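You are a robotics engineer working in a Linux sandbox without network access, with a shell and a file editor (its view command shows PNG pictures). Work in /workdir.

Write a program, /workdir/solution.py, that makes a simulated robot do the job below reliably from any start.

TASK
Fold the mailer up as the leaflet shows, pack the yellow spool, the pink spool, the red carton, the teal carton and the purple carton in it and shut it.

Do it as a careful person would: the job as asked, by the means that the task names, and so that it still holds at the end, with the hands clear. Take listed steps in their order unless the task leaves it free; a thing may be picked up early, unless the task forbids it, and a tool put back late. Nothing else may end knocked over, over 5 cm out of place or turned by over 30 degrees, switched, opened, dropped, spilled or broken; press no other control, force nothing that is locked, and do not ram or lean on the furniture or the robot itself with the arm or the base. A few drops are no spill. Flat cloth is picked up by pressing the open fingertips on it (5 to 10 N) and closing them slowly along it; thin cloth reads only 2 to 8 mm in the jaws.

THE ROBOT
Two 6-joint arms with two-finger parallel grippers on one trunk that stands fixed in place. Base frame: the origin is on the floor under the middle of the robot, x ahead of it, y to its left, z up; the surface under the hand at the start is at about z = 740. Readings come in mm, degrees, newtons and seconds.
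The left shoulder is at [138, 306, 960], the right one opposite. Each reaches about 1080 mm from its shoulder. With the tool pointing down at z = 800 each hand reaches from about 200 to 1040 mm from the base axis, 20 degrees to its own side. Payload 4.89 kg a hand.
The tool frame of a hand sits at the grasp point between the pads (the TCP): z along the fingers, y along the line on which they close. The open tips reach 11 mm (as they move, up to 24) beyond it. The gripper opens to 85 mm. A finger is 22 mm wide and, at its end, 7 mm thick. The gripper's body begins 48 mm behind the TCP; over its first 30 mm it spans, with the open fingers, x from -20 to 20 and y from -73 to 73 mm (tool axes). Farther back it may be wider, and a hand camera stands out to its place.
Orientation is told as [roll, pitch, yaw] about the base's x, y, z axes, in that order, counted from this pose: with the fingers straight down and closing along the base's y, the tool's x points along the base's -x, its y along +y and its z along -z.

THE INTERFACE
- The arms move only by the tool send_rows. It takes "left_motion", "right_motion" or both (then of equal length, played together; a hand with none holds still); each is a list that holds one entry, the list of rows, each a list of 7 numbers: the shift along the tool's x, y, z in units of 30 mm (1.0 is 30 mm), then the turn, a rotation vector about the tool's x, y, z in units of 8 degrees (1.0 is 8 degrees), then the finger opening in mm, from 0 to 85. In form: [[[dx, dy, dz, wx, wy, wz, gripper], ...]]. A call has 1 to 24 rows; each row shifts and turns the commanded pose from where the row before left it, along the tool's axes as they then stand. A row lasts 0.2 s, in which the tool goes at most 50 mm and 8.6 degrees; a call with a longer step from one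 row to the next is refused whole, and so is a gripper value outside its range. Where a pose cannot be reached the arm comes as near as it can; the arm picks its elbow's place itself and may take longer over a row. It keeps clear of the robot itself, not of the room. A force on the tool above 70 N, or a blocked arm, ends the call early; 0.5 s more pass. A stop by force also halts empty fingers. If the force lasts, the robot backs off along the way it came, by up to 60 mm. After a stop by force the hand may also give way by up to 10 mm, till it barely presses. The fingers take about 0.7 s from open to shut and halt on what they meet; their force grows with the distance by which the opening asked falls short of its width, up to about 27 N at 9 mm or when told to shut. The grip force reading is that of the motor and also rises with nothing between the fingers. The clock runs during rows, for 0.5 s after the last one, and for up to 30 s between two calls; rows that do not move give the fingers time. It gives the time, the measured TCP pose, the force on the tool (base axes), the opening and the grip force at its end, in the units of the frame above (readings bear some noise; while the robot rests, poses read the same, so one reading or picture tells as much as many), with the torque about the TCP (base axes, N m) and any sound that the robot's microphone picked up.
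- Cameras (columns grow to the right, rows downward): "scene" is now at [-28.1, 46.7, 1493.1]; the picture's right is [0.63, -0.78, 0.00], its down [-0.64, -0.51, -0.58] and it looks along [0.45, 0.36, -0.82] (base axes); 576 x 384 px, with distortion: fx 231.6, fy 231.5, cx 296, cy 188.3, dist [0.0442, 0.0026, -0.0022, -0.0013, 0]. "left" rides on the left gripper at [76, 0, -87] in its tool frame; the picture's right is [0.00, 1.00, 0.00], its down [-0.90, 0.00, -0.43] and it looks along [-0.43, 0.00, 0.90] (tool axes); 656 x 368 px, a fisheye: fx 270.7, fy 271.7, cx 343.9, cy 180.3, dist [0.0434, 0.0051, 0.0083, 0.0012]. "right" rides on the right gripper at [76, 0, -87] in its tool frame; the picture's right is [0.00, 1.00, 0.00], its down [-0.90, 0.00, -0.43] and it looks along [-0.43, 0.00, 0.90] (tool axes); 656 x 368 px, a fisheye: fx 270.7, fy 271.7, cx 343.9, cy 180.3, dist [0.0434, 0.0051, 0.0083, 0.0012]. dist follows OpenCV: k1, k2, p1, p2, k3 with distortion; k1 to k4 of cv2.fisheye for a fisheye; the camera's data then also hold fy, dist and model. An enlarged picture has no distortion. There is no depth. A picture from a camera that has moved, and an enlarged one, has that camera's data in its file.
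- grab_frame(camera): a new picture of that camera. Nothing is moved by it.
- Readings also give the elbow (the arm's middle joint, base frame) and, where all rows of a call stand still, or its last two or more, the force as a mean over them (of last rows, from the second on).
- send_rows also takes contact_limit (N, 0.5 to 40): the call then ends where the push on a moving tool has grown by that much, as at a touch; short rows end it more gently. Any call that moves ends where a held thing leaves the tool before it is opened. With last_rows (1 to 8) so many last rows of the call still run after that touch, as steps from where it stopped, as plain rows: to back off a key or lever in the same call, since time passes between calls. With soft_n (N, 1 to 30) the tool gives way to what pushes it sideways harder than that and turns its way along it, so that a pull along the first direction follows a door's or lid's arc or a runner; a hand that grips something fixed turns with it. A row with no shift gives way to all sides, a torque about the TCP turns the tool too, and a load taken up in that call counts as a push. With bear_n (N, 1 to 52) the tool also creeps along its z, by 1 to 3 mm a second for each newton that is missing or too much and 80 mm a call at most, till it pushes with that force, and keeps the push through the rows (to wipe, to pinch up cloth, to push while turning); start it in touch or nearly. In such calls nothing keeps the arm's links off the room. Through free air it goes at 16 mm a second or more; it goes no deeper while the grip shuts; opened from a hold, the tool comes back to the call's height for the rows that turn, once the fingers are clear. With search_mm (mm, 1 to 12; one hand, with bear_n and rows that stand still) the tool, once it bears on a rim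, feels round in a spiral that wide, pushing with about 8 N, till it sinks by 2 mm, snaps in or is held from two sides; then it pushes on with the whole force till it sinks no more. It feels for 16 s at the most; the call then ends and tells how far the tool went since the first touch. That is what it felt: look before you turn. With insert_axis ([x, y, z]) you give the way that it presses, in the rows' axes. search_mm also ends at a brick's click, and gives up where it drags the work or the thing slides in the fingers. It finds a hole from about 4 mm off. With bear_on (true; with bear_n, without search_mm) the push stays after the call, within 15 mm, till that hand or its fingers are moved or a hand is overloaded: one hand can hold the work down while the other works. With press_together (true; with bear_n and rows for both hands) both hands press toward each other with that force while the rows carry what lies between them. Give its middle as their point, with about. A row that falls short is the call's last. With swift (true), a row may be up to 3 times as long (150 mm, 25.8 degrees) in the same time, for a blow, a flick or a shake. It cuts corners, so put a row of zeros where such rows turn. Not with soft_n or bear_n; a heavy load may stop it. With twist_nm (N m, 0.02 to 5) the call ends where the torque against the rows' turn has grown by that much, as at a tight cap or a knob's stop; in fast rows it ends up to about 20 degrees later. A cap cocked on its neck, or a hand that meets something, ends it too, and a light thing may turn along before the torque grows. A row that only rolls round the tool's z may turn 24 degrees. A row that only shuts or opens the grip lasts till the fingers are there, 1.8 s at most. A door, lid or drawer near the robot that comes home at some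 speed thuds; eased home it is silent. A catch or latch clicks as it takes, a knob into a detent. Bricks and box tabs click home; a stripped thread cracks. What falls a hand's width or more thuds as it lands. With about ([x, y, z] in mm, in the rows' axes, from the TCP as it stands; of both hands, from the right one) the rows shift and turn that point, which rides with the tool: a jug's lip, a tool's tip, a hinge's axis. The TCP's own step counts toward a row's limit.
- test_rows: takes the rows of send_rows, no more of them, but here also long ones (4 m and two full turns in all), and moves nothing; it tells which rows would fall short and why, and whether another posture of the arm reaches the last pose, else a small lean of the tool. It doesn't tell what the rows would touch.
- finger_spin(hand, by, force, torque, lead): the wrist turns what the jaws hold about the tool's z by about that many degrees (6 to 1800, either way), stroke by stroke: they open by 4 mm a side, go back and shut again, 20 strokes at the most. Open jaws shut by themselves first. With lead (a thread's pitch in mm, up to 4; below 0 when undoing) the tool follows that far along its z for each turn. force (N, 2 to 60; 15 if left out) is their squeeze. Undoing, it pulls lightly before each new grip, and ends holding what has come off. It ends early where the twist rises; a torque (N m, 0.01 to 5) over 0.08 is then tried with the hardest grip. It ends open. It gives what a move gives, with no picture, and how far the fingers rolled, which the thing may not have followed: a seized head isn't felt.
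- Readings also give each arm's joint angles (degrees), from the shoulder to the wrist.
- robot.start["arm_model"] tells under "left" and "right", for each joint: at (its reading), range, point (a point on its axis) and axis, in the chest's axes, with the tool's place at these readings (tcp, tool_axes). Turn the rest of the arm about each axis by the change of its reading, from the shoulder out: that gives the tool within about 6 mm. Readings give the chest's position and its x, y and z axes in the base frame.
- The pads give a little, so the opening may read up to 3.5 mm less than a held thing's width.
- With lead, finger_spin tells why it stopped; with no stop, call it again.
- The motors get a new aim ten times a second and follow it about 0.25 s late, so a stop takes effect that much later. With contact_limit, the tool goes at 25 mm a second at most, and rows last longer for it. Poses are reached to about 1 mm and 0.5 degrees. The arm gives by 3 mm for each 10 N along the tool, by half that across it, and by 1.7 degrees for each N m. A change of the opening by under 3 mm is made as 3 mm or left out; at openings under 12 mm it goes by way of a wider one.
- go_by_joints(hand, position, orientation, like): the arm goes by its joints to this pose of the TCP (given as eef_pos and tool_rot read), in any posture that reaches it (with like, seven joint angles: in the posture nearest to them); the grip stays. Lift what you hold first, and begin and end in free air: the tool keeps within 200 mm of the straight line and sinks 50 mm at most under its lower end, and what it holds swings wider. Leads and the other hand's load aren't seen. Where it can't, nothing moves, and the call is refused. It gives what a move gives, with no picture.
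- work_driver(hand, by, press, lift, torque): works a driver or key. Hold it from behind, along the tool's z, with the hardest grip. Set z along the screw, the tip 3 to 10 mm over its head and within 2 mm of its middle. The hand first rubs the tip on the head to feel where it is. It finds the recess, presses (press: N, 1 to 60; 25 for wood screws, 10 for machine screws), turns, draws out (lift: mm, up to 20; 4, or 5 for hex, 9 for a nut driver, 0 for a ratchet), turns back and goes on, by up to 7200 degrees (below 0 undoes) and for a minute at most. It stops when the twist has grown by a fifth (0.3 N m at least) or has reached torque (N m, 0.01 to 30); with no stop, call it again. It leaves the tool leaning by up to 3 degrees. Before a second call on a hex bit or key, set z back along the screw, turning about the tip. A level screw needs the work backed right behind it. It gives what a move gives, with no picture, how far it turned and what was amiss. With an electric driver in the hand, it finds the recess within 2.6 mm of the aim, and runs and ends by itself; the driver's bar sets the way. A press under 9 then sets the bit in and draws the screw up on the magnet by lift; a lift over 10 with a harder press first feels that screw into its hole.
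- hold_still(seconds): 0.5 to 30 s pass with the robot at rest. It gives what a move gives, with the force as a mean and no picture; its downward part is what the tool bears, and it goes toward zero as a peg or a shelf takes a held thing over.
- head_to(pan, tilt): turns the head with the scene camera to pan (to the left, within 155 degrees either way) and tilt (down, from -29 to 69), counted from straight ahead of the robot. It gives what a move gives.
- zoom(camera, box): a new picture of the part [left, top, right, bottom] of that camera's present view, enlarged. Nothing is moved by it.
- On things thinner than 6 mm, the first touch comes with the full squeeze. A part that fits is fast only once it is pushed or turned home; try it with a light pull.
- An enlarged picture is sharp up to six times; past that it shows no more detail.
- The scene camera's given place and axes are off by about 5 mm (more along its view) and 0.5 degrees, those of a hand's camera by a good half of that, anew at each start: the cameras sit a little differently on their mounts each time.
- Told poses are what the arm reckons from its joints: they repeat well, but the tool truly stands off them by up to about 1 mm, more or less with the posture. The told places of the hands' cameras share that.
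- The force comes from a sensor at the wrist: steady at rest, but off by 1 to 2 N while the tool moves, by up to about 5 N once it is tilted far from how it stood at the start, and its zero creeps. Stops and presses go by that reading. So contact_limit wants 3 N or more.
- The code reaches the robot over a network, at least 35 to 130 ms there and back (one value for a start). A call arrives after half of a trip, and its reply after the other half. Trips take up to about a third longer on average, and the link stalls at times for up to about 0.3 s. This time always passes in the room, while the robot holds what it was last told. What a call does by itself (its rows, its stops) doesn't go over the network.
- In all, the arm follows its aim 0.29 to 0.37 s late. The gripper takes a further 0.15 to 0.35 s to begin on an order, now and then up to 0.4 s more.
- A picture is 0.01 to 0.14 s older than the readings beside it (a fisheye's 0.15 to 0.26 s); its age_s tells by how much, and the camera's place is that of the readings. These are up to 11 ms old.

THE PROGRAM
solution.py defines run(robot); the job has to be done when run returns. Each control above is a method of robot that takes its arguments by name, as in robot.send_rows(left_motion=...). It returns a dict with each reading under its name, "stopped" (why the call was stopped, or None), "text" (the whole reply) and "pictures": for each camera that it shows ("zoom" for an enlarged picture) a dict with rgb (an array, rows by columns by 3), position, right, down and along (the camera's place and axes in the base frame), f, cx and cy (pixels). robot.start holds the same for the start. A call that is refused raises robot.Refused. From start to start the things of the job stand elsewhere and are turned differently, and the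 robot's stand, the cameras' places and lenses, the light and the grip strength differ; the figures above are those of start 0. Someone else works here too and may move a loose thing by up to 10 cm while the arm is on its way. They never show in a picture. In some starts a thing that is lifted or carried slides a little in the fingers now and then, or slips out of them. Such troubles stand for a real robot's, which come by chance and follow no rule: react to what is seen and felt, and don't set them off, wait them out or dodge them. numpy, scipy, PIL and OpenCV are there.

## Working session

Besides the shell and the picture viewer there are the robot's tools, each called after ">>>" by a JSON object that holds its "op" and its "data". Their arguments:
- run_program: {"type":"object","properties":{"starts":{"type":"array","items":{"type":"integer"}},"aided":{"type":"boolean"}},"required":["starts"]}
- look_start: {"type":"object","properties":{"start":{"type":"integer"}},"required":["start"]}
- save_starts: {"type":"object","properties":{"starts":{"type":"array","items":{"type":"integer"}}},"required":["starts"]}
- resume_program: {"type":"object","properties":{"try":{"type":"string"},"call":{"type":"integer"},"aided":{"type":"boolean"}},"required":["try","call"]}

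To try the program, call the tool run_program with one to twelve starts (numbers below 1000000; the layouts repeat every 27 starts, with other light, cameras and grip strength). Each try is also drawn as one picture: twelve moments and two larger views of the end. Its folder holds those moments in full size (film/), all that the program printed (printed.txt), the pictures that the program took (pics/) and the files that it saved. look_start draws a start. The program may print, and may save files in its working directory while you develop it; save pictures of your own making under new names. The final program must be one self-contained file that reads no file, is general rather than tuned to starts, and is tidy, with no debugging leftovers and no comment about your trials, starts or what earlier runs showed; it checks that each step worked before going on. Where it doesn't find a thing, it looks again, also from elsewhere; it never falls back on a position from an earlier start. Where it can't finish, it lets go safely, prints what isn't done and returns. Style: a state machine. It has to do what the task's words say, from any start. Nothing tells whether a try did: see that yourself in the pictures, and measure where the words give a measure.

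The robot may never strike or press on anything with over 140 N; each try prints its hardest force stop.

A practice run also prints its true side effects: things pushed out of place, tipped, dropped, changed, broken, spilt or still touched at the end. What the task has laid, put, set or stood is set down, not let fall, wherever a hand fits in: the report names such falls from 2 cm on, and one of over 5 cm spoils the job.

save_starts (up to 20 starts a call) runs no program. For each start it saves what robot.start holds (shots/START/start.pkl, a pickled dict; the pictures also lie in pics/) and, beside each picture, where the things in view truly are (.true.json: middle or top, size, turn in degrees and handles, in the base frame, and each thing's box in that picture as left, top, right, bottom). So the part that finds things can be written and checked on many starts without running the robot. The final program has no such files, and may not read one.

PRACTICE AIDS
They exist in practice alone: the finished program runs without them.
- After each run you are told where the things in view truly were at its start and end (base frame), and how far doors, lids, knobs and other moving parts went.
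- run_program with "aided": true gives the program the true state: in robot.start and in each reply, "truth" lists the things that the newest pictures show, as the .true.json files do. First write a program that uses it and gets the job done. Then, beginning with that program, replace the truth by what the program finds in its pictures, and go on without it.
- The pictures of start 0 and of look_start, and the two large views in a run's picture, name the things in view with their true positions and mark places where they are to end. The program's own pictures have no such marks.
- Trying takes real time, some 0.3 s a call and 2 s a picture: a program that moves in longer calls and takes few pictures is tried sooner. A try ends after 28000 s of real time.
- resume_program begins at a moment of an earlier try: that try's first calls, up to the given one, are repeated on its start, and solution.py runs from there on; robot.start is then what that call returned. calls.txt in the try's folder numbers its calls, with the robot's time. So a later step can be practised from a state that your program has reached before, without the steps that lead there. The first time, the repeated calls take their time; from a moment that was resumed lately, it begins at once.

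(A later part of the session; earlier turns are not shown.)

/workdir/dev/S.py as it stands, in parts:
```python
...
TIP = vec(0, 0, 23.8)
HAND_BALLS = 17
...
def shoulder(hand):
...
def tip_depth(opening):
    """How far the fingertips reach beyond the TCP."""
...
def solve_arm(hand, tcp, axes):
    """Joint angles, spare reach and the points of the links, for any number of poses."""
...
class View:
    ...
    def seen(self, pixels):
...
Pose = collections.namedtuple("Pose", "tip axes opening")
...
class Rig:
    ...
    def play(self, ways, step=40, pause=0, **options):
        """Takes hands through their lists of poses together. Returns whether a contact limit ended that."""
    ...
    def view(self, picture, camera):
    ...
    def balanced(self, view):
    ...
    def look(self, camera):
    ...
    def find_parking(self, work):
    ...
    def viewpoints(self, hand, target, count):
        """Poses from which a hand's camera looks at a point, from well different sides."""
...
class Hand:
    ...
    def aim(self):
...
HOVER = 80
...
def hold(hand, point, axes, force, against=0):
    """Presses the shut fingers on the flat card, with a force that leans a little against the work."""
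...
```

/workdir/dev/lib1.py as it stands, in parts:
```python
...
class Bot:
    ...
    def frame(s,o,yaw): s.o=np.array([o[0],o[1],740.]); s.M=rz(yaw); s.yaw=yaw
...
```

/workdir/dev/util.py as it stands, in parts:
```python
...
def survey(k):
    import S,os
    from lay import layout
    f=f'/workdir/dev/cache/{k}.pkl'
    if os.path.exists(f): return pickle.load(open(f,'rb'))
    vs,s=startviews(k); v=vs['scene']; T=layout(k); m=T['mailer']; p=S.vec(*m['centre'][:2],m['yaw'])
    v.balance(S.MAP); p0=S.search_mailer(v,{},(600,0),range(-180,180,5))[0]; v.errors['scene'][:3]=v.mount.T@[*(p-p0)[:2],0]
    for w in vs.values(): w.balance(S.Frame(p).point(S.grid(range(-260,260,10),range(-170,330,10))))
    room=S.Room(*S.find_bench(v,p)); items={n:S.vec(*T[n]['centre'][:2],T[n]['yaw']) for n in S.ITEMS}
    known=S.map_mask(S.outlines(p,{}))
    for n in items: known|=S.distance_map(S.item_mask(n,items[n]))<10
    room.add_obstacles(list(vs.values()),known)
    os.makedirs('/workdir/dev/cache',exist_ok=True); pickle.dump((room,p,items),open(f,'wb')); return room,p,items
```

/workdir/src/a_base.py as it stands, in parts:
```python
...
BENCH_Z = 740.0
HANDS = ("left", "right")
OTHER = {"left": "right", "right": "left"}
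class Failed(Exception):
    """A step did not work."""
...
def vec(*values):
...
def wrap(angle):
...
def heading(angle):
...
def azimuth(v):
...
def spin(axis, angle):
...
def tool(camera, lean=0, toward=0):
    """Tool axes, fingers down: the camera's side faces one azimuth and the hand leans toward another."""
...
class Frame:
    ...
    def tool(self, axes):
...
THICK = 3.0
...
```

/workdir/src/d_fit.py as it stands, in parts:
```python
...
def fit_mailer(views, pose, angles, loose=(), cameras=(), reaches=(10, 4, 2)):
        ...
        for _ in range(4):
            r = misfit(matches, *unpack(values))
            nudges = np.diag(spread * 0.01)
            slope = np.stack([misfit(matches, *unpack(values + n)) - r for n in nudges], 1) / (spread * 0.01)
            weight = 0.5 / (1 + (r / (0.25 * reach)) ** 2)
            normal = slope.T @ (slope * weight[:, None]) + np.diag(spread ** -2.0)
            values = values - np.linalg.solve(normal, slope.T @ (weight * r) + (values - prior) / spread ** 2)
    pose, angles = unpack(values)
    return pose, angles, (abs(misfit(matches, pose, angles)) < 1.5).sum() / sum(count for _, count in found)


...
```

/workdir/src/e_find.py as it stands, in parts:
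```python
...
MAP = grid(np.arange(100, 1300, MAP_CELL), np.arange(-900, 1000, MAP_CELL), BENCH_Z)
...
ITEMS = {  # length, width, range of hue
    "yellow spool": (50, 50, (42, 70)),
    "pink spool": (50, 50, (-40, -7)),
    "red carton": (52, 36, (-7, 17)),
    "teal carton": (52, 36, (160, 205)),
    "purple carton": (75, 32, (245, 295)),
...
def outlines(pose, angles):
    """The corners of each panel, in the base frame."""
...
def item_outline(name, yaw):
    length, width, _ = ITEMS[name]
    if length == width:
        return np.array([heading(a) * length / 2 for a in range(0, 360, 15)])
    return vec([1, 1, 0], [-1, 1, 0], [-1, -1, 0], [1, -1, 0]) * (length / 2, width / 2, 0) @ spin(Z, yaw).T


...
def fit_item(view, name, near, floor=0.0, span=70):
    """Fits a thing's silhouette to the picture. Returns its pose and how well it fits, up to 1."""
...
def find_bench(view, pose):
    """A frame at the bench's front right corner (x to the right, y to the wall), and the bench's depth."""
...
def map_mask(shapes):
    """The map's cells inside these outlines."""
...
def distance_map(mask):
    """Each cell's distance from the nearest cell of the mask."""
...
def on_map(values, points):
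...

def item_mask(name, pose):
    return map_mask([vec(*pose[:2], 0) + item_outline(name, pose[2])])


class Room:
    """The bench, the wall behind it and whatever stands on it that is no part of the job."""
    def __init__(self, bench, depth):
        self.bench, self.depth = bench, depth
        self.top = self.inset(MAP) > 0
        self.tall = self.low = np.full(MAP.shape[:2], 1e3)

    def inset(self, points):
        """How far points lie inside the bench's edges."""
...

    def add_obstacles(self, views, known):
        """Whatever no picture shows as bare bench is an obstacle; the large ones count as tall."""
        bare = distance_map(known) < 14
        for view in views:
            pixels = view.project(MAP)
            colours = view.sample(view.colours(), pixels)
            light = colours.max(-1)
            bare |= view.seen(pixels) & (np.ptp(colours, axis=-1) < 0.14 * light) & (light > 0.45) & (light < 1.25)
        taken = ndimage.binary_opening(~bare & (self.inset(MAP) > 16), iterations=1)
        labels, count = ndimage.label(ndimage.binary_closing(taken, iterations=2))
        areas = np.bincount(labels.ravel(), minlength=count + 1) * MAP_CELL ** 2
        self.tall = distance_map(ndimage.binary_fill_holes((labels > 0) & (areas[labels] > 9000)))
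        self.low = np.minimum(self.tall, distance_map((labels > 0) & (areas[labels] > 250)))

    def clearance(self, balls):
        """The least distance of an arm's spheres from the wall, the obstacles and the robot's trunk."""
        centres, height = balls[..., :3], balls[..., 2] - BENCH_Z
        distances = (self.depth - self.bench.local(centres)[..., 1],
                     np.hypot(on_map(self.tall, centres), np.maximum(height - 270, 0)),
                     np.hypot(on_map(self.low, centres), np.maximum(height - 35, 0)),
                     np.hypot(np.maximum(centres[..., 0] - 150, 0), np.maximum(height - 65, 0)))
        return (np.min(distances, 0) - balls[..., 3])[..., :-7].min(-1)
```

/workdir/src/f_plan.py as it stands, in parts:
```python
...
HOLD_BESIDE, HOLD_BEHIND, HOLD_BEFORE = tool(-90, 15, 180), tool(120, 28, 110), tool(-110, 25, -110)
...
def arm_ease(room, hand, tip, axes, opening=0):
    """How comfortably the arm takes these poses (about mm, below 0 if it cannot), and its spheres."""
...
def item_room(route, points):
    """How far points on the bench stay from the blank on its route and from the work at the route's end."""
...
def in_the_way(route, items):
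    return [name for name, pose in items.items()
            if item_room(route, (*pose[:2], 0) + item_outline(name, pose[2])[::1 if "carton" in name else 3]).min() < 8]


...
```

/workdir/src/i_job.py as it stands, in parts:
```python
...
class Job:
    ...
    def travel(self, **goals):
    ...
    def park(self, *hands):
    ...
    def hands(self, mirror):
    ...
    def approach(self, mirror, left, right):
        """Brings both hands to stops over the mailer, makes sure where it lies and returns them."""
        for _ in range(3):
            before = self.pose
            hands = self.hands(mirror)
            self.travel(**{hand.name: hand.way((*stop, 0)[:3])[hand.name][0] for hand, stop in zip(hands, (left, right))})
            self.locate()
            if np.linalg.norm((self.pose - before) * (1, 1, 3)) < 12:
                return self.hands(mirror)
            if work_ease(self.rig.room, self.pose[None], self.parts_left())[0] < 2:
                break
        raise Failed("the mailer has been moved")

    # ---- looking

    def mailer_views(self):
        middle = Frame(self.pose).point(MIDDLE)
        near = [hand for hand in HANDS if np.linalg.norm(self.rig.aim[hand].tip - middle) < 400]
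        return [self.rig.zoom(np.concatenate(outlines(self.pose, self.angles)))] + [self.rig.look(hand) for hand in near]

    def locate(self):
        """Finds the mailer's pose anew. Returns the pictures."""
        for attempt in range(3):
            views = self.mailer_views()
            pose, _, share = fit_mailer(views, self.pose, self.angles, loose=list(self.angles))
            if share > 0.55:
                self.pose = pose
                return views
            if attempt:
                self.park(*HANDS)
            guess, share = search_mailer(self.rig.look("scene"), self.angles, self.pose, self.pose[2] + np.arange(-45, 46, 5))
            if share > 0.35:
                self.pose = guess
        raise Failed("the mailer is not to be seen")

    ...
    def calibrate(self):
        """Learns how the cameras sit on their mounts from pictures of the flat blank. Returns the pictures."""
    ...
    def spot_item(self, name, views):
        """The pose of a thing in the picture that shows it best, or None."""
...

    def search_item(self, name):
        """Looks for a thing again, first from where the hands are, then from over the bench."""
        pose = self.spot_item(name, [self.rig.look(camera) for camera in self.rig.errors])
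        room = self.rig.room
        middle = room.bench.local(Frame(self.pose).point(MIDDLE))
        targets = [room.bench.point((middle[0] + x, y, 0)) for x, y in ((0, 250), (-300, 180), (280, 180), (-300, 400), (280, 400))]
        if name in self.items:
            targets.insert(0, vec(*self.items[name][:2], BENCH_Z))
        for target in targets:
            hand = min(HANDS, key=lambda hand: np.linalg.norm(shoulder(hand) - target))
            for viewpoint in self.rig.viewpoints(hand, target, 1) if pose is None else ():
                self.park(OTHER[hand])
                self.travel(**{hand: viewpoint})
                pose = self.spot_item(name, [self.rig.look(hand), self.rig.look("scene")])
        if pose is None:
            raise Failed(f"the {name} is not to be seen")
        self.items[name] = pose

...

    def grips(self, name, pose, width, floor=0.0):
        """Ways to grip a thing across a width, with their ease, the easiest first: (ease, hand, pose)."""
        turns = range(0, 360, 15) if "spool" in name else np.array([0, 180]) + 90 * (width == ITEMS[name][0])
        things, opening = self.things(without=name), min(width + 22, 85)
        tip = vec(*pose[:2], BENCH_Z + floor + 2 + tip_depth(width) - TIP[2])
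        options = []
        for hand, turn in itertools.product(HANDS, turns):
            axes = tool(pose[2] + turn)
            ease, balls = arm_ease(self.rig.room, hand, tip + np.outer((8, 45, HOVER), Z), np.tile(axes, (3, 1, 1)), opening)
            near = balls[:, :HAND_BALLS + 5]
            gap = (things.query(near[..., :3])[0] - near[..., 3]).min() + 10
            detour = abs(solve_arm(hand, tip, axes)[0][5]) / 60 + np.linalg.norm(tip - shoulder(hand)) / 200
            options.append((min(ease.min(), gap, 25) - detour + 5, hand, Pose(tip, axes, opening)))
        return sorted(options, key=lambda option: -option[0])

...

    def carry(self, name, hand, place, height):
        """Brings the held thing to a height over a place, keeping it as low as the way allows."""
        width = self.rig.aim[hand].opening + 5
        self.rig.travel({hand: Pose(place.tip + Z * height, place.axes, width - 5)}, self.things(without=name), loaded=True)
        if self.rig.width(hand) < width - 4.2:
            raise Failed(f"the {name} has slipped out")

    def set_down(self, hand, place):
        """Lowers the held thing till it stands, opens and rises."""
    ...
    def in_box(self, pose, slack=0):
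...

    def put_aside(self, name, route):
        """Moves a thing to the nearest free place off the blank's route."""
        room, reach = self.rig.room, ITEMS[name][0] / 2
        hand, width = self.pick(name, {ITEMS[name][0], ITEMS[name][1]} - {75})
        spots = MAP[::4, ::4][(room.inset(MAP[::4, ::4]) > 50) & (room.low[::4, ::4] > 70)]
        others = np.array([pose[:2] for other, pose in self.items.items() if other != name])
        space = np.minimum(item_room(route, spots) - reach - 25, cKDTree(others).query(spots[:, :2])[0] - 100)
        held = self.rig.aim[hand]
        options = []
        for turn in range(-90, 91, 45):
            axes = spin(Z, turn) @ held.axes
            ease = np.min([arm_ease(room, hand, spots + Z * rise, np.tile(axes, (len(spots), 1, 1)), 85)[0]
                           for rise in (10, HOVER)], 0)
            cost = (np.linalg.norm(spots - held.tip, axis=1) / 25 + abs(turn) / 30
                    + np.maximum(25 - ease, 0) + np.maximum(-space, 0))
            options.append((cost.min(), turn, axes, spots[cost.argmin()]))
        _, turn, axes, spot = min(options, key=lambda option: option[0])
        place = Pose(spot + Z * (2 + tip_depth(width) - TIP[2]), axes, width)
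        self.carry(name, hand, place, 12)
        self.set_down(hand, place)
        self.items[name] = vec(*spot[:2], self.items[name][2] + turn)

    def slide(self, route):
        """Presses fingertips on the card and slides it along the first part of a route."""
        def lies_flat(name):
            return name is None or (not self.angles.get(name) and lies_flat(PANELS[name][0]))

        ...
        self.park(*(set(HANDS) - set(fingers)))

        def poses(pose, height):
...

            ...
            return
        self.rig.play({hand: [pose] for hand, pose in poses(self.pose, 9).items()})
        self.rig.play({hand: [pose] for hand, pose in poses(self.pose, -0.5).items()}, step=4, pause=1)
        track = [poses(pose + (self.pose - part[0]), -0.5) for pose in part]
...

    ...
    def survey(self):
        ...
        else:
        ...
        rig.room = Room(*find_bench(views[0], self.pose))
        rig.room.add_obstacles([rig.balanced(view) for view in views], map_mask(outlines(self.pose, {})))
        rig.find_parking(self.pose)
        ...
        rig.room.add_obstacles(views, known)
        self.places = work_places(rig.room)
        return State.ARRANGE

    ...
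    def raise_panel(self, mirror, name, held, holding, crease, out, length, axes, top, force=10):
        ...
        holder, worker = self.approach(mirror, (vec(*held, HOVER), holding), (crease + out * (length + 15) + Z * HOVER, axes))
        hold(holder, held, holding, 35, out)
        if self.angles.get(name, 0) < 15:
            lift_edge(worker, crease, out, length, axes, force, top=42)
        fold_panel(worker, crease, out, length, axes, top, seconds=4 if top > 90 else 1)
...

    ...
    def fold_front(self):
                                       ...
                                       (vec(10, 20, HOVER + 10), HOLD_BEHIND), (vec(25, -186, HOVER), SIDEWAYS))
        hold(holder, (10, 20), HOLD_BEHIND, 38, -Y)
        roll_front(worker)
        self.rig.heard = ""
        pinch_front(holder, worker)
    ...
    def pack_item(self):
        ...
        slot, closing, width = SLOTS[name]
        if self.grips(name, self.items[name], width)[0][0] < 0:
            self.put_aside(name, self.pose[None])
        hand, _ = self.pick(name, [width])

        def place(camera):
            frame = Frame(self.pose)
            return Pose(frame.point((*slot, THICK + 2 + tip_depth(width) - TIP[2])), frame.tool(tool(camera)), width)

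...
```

View /workdir/dev/m.png

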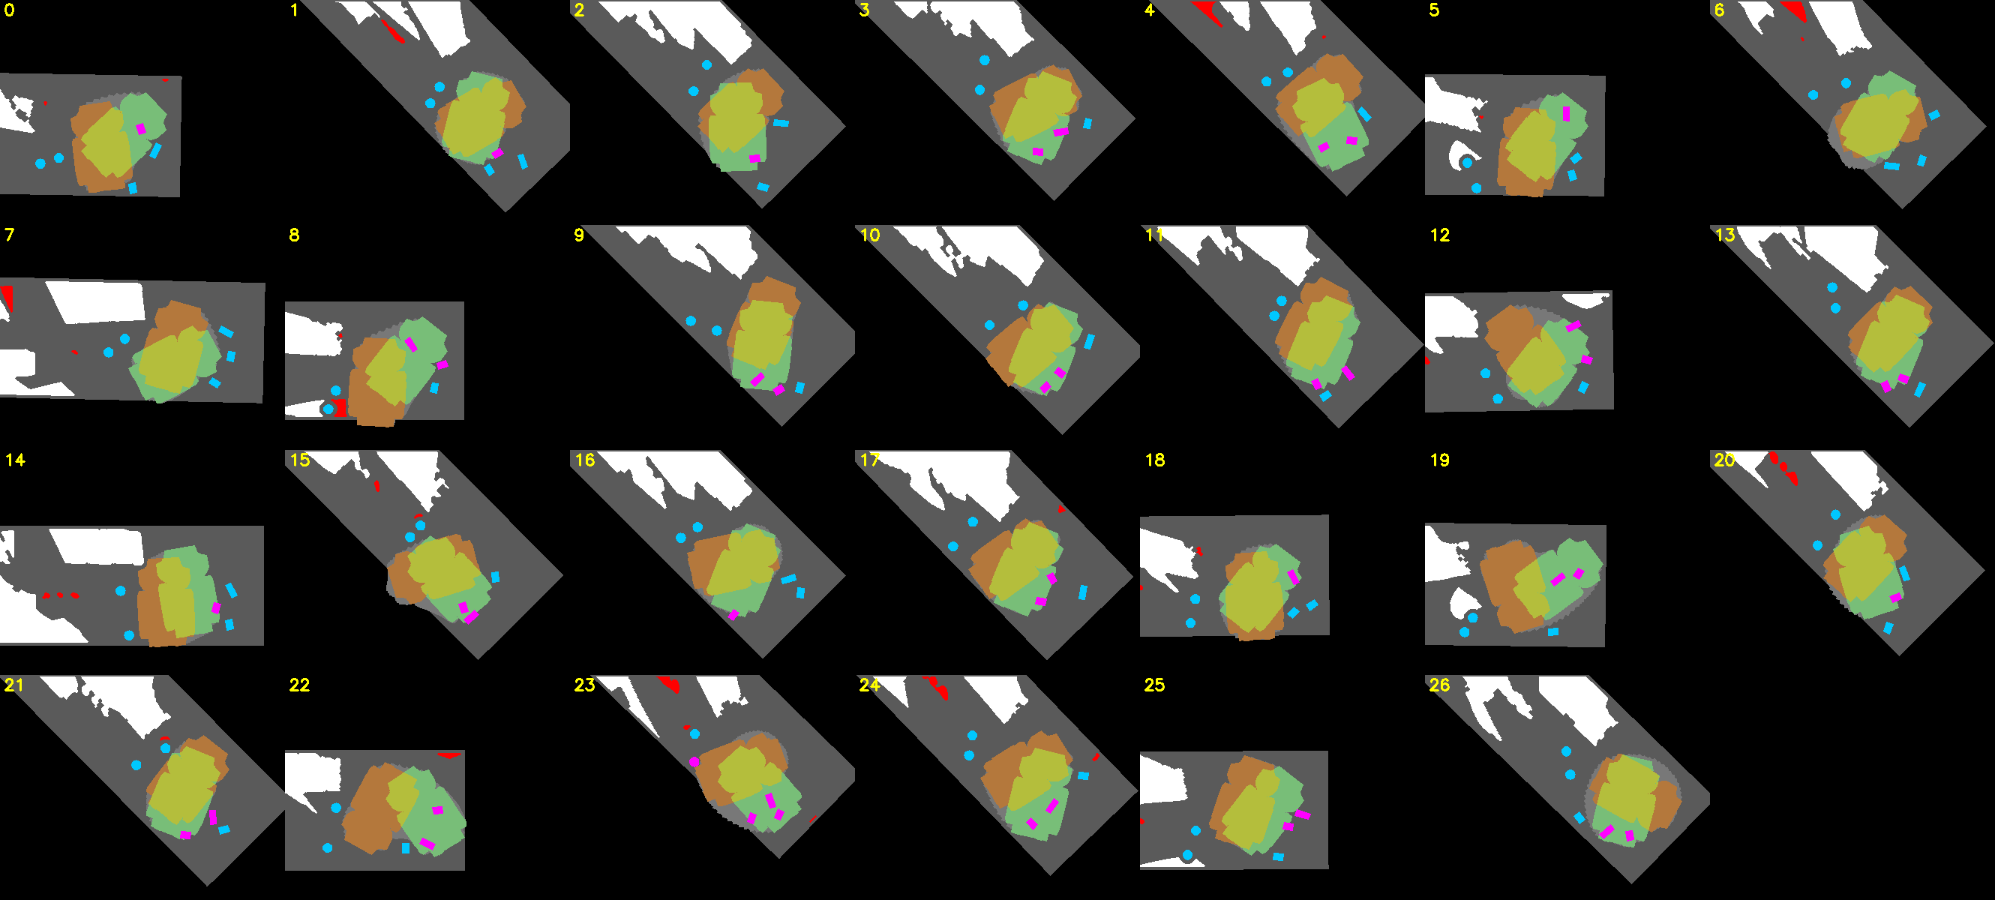

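```bash
cd /workdir; head -12 runs/046_start0/calls.txt | tr '\n' ';'; tail -3 runs/046_start0/calls.txt | tr '\n' ';'; cd src; python3 - <<'E'
def sub(f,*pairs):
    s=open(f).read()
    for a,b in zip(pairs[::2],pairs[1::2]):
        assert s.count(a)==1,(f,a,s.count(a)); s=s.replace(a,b)
    open(f,'w').write(s)
open('../dev/ed.py','w').write('''import os
def sub(f,*pairs):
    f='/workdir/src/'+f if not f.startswith('/') else f
    s=open(f).read()
    for a,b in zip(pairs[::2],pairs[1::2]):
        assert s.count(a)==1,(f,a,s.count(a)); s=s.replace(a,b)
    open(f,'w').write(s)
def cut(f,a,b,new):
    f='/workdir/src/'+f; s=open(f).read(); assert s.count(a)==1,(a,s.count(a)); i=s.index(a); j=s.index(b,i+1) if b else len(s); open(f,'w').write(s[:i]+new+s[j:])
''')
sub('d_fit.py','< 1.5).sum()','< 0.75 * reaches[-1]).sum()')
sub('e_find.py','''        self.tall = self.low = np.full(MAP.shape[:2], 1e3)
''','''        self.bare = np.zeros(MAP.shape[:2], bool)
        self.tall = self.low = np.full(MAP.shape[:2], 1e3)
''','''    def add_obstacles(self, views, known):
        """Whatever no picture shows as bare bench is an obstacle; the large ones count as tall."""
        bare = distance_map(known) < 14
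''','''    def learn(self, views, known):
        """Whatever is not known and no picture shows as bare bench is an obstacle; the large ones count as tall."""
        self.bare |= distance_map(map_mask(known)) < 22
''','            bare |= view.seen(pixels) & (np.ptp(colours, axis=-1) < 0.14 * light) & (light > 0.45) & (light < 1.25)','            self.bare |= view.seen(pixels) & (np.ptp(colours, axis=-1) < 0.14 * light) & (abs(light - 0.85) < 0.4)',
'~bare & (self.inset','~self.bare & (self.inset',
'distances = (self.depth - self.bench','distances = (self.depth - 25 - self.bench',
'''def item_mask(name, pose):
    return map_mask([vec(*pose[:2], 0) + item_outline(name, pose[2])])
''','''def footprint(name, pose):
    return vec(*pose[:2], BENCH_Z) + item_outline(name, pose[2])
''')
sub('f_plan.py','''    return [name for name, pose in items.items()
            if item_room(route, (*pose[:2], 0) + item_outline(name, pose[2])[::1 if "carton" in name else 3]).min() < 8]''','''    return [name for name, pose in items.items() if item_room(route, footprint(name, pose)).min() < 8]''')
sub('e_find.py','range(0, 360, 15)])','range(0, 360, 20)])')
E
cd ../dev; python3 - <<'E'
from ed import *
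sub('i_job.py','''loose=list(self.angles))
''','''loose=list(self.angles),
                                        reaches=(12, 6) if self.calibrated_at is None else (10, 4, 2))
''','''        pose = self.spot_item(name, [self.rig.look(camera) for camera in self.rig.errors])
        room = self.rig.room
''','''        pose = self.spot_item(name, [self.rig.look(camera) for camera in self.rig.errors])
        room = self.rig.room
''')
cut('i_job.py','        for target in targets:\n','        if pose is None:','''        for target in targets:
            if pose is None:
                pose = self.spot_item(name, self.look_over(target) + [self.rig.look("scene")])
''')
sub('i_job.py','''    def search_item(self, name):''','''    def look_over(self, target):
        """Pictures of a place from the nearer hand."""
        hand, views = min(HANDS, key=lambda hand: np.linalg.norm(shoulder(hand) - target)), []
        for viewpoint in self.rig.viewpoints(hand, target, 1):
            self.park(OTHER[hand])
            self.travel(**{hand: viewpoint})
            views.append(self.rig.look(hand))
        self.learn(views)
        return views

    def learn(self, views):
        self.rig.room.learn(views, outlines(self.pose, self.angles) + [footprint(*item) for item in self.items.items()])

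    def search_item(self, name):''')
cut('i_job.py','        rig.room.add_obstacles([rig.balanced','        self.places = work','''        self.items = {}
        self.learn([rig.balanced(view) for view in views])
        rig.find_parking(self.pose)
        fresh = self.calibrate() + [rig.look(camera) for camera in rig.errors]
        rig.room = Room(*find_bench(views[0], self.pose))
        self.learn(views + fresh)
        self.items = {name: pose for name in ITEMS if (pose := self.spot_item(name, fresh)) is not None}
        for name in ITEMS:
            if name not in self.items:
                self.search_item(name)
            self.learn([])
            if on_map(rig.room.tall, self.items[name]) < 170:
                self.look_over(vec(*self.items[name][:2], BENCH_Z))
''')
cut('i_job.py','    def grips(self','    def carry(','''    def best_grip(self, name, widths, leans):
        """The easiest way to grip a thing: its ease, the hand, the pose with open jaws and the width between them."""
        pose, things, options = self.items[name], self.things(without=name), []
        for hand, width, lean, turn in itertools.product(HANDS, widths, leans, range(0, 360, 15)):
            if "carton" in name and (turn + 90 * (width == ITEMS[name][0])) % 180:
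                continue
            axes, opening = tool(pose[2] + turn, lean, pose[2] + turn), min(width + 22, 85)
            tip = (vec(*pose[:2], BENCH_Z + THICK * self.in_box(pose, 20) + 8)
                   + axes[:, 2] * (TIP[2] - tip_depth(width) + 6 - 0.1 * abs(lean)))
            ease, balls = arm_ease(self.rig.room, hand, tip + np.outer((8, 45, HOVER), Z), np.tile(axes, (3, 1, 1)), opening)
            near = balls[:, :HAND_BALLS + 5]
            gap = (things.query(near[..., :3])[0] - near[..., 3]).min() + 10
            detour = abs(solve_arm(hand, tip, axes)[0][5]) / 60 + np.linalg.norm(tip - shoulder(hand)) / 200 + abs(lean) / 3
            options.append((min(ease.min(), gap, 25) - detour + 5, hand, Pose(tip, axes, opening), width))
        return max(options, key=lambda option: option[0])

    def pick(self, name, widths, leans=(0,)):
        """Grips a thing and lifts it a little. Returns the hand and its pose at the grip."""
        for _ in range(5):
            ease, hand, grip, width = self.best_grip(name, widths, leans)
            if ease < -6:
                raise Failed(f"the hands have no room at the {name}")
            self.park(OTHER[hand])
            self.travel(**{hand: grip._replace(tip=grip.tip + Z * HOVER)})
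            grip = self.centred(name, hand, grip, 20)
            if grip is None:
                continue
            self.rig.play({hand: [grip._replace(tip=grip.tip + Z * rise) for rise in (50, 24)]}, step=25, pause=2)
            grip = self.centred(name, hand, grip, 8)
            if grip is None:
                continue
            self.rig.play({hand: [grip._replace(tip=grip.tip + Z * 24)]})
            if self.rig.play({hand: [grip]}, step=5, contact_limit=8) and self.rig.aim[hand].tip[2] > grip.tip[2] + 4:
                continue
            self.rig.play({hand: [grip._replace(opening=width - 5)]}, pause=5)
            if width - 4.2 < self.rig.width(hand) < width + 3:
                self.rig.play({hand: [Pose(grip.tip + Z * 12, grip.axes, width - 5)]}, step=12)
                return hand, grip._replace(opening=width)
            self.rig.play({hand: [grip]}, pause=4)
        raise Failed(f"the {name} cannot be gripped")

    def centred(self, name, hand, grip, tolerance):
        """The grip, corrected by a picture from the hand; None if the thing lies elsewhere."""
        known = self.items[name]
        pose, score = fit_item(self.rig.look(hand), name, known, THICK * self.in_box(known, 20))
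        if score < 0.4:
            self.travel(**{hand: grip._replace(tip=grip.tip + Z * (HOVER + 50))})
            self.search_item(name)
            return None
        shift, turn = vec(*(pose - known)[:2], 0), wrap(2 * (pose[2] - known[2])) / 2 * ("carton" in name)
        self.items[name] = pose
        if max(np.linalg.norm(shift), abs(turn)) < tolerance:
            return Pose(grip.tip + shift, spin(Z, turn) @ grip.axes, grip.opening)

''')
cut('i_job.py','    def put_aside(','    def slide(','''    def put_aside(self, name, route):
        """Moves a thing to the nearest free place off the blank's route, where an upright hand can reach it."""
        room, (length, width, _) = self.rig.room, ITEMS[name]
        hand, grip = self.pick(name, {width, min(length, 52)} & {length, width}, leans=(0, -20, 20))
        spots = MAP[::4, ::4][(room.inset(MAP[::4, ::4]) > 50) & (room.low[::4, ::4] > 70)]
        others = np.array([pose[:2] for other, pose in self.items.items() if other != name])
        space = np.minimum(item_room(route, spots) - length / 2 - 25, cKDTree(others).query(spots[:, :2])[0] - 100)
        middle, options = vec(*self.items[name][:2], BENCH_Z), []
        for turn in range(-90, 91, 45):
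            axes = spin(Z, turn) @ grip.axes
            ease = np.min([arm_ease(room, hand, spots + Z * rise, np.tile(held, (len(spots), 1, 1)), 85)[0]
                           for rise, held in ((10, axes), (HOVER, axes), (HOVER, tool(azimuth(axes[:, 0]))))], 0)
            cost = (np.linalg.norm(spots - middle, axis=1) / 25 + abs(turn) / 30
                    + np.maximum(25 - ease, 0) + np.maximum(-space, 0))
            options.append((cost.min(), turn, axes, spots[cost.argmin()]))
        _, turn, axes, spot = min(options, key=lambda option: option[0])
        place = Pose(spot + spin(Z, turn) @ (grip.tip - middle), axes, grip.opening)
        self.carry(name, hand, place, 12)
        self.set_down(hand, place)
        self.items[name] = vec(*spot[:2], self.items[name][2] + turn)

''')
sub('i_job.py','''        if self.grips(name, self.items[name], width)[0][0] < 0:
            self.put_aside(name, self.pose[None])
        hand, _ = self.pick(name, [width])
''','''        if self.best_grip(name, [width], [0])[0] < 0:
            self.put_aside(name, self.pose[None])
        hand, _ = self.pick(name, [width])
''','THICK + 2 + tip_depth(width) - TIP[2])), frame','THICK + 2 + tip_depth(width) - TIP[2])), frame',
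'''            self.locate()
            if np.linalg.norm((self.pose - before) * (1, 1, 3)) < 12:
                break
        self.set_down''','''            self.locate()
            if np.linalg.norm((self.pose - before) * (1, 1, 3)) < 12:
                break
        self.set_down''',
'''        raise Failed("the mailer has been moved")
''','''        raise Failed("the mailer has been moved")

    def steadied(self, hand):
        """Checks that the mailer still lies where a hand has come down on it. Returns the other hand."""
        before = self.pose
        self.locate()
        if np.linalg.norm((self.pose - before) * (1, 1, 3)) > 8:
            raise Failed("the mailer has been moved")
        return self.hands(hand.frame.mirror)[1]
''','''        hold(holder, held, holding, 35, out)
''','''        hold(holder, held, holding, 35, out)
        worker = self.steadied(holder)
''','''        hold(holder, (10, 20), HOLD_BEHIND, 38, -Y)
''','''        hold(holder, (10, 20), HOLD_BEHIND, 38, -Y)
        worker = self.steadied(holder)
''','''        self.rig.play({hand: [pose] for hand, pose in poses(self.pose, 9).items()})
''','''        self.rig.play({hand: [pose] for hand, pose in poses(self.pose, 12).items()}, pause=2)
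        self.locate()
        if np.linalg.norm((self.pose - part[0]) * (1, 1, 3)) > 15:
            return
''','''poses(self.pose, -0.5).items()}, step=4''','''poses(self.pose, -0.5).items()}, step=5''')
# the tip at the grip: the real fingertips stand 2 mm over the floor
sub('i_job.py','(TIP[2] - tip_depth(width) + 6 - 0.1 * abs(lean))','(TIP[2] - tip_depth(width) + 6 - 0.1 * abs(lean))')
sub('/workdir/dev/util.py','''    known=S.map_mask(S.outlines(p,{}))
    for n in items: known|=S.distance_map(S.item_mask(n,items[n]))<10
    room.add_obstacles(list(vs.values()),known)''','''    room.learn(list(vs.values()),S.outlines(p,{})+[S.footprint(*i) for i in items.items()])
    room.learn([],[S.vec(*q[:2],0)+np.array([S.heading(a)*130 for a in range(0,360,20)]) for q in items.values() if q[0]<600])''')
E
rm -r cache; ./cat; python3 mock.py 2 3 5 8 13 > o1 2>&1 & cd /workdir/dev; sleep 1; python3 mock.py 19 21 23 24 25 > o2 2>&1; wait; cat o1 o2 | uniq | cut -c1-260
```

```text
1 0.1 s grab_frame;2 0.1 s grab_frame;3 0.2 s grab_frame;4 6.0 s send_rows;5 6.0 s zoom;6 9.9 s send_rows;7 9.9 s grab_frame;8 15.4 s send_rows;9 15.5 s grab_frame;10 19.2 s send_rows;11 24.5 s send_rows;12 24.6 s grab_frame;49 83.8 s send_rows;50 85.9 s send_rows;51 87.8 s send_rows;2 sim 525 calls 235 cpu 9 loops 3 [547.   8. -88.] {}
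3 sim 548 calls 248 cpu 11 loops 4 [ 589.  -83. -104.] {}
5 sim 509 calls 221 cpu 9 loops 3 [ 524.  294. -128.] {}
8 sim 532 calls 234 cpu 10 loops 4 [ 527.  297. -128.] {}
13 sim 545 calls 246 cpu 8 loops 4 [ 604.  -55. -112.] {}
19 sim 551 calls 244 cpu 13 loops 6 [538. 294. 224.] {'joint:close_lid<shut_lid': 1, 'joint:travel<travel<park': 1}
21 sim 517 calls 234 cpu 6 loops 3 [ 614.  -39. -112.] {}
23 sim 613 calls 274 cpu 11 loops 7 [ 647. -128.  -48.] {}
24 sim 557 calls 249 cpu 9 loops 4 [ 626.  -22. -112.] {}
25 sim 520 calls 232 cpu 7 loops 4 [ 530.  291. -128.] {}
```

```bash
cd /workdir; ls; ls src dev; wc -l src/*; cat dev/build
```

```text
__pycache__
dev
pics
runs
shots
solution.py
src
start0
dev:
S.py
build
cache
cam.py
cat
e1.py
e10.py
e11.py
e12.py
e13.py
e14.py
e15.py
e16.py
e17.py
e18.py
e19.py
e2.py
e20.py
e21.py
e22.py
e23.py
e24.py
e25.py
e3.py
e4.py
e5.py
e6.py
e7.py
e8.py
e9.py
ed.py
front.py
kin.py
lay.py
lib0.py
lib1.py
lid.py
log.py
m.png
m1.png
m2.png
mk
mock.py
mont.py
o1
o2
ov.py
ov_left_0.png
ov_left_1.png
ov_left_2.png
ov_right_0.png
ov_right_1.png
ov_right_2.png
ov_scene_0.png
ov_scene_1.png
ov_scene_2.png
pack.py
pr
prim.py
prim2.py
t1.py
t2.py
t3.py
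t4.py
t5.py
t6.py
t7.py
t8.py
top.py
util.py

src:
a_base.py
b_arm.py
c_view.py
d_fit.py
e_find.py
f_plan.py
g_rig.py
h_fold.py
i_job.py
  178 src/a_base.py
   80 src/b_arm.py
   89 src/c_view.py
  113 src/d_fit.py
  203 src/e_find.py
  166 src/f_plan.py
  253 src/g_rig.py
  204 src/h_fold.py
  515 src/i_job.py
 1801 total
#!/bin/bash
# build [files...]: solution.py = sources (+ dev files)
cd /workdir; dev/cat; cat dev/S.py "$@" > solution.py; python3 -m py_compile solution.py; python3 -m pyflakes dev/S.py 2>/dev/null; wc -l solution.py; date +%T
```

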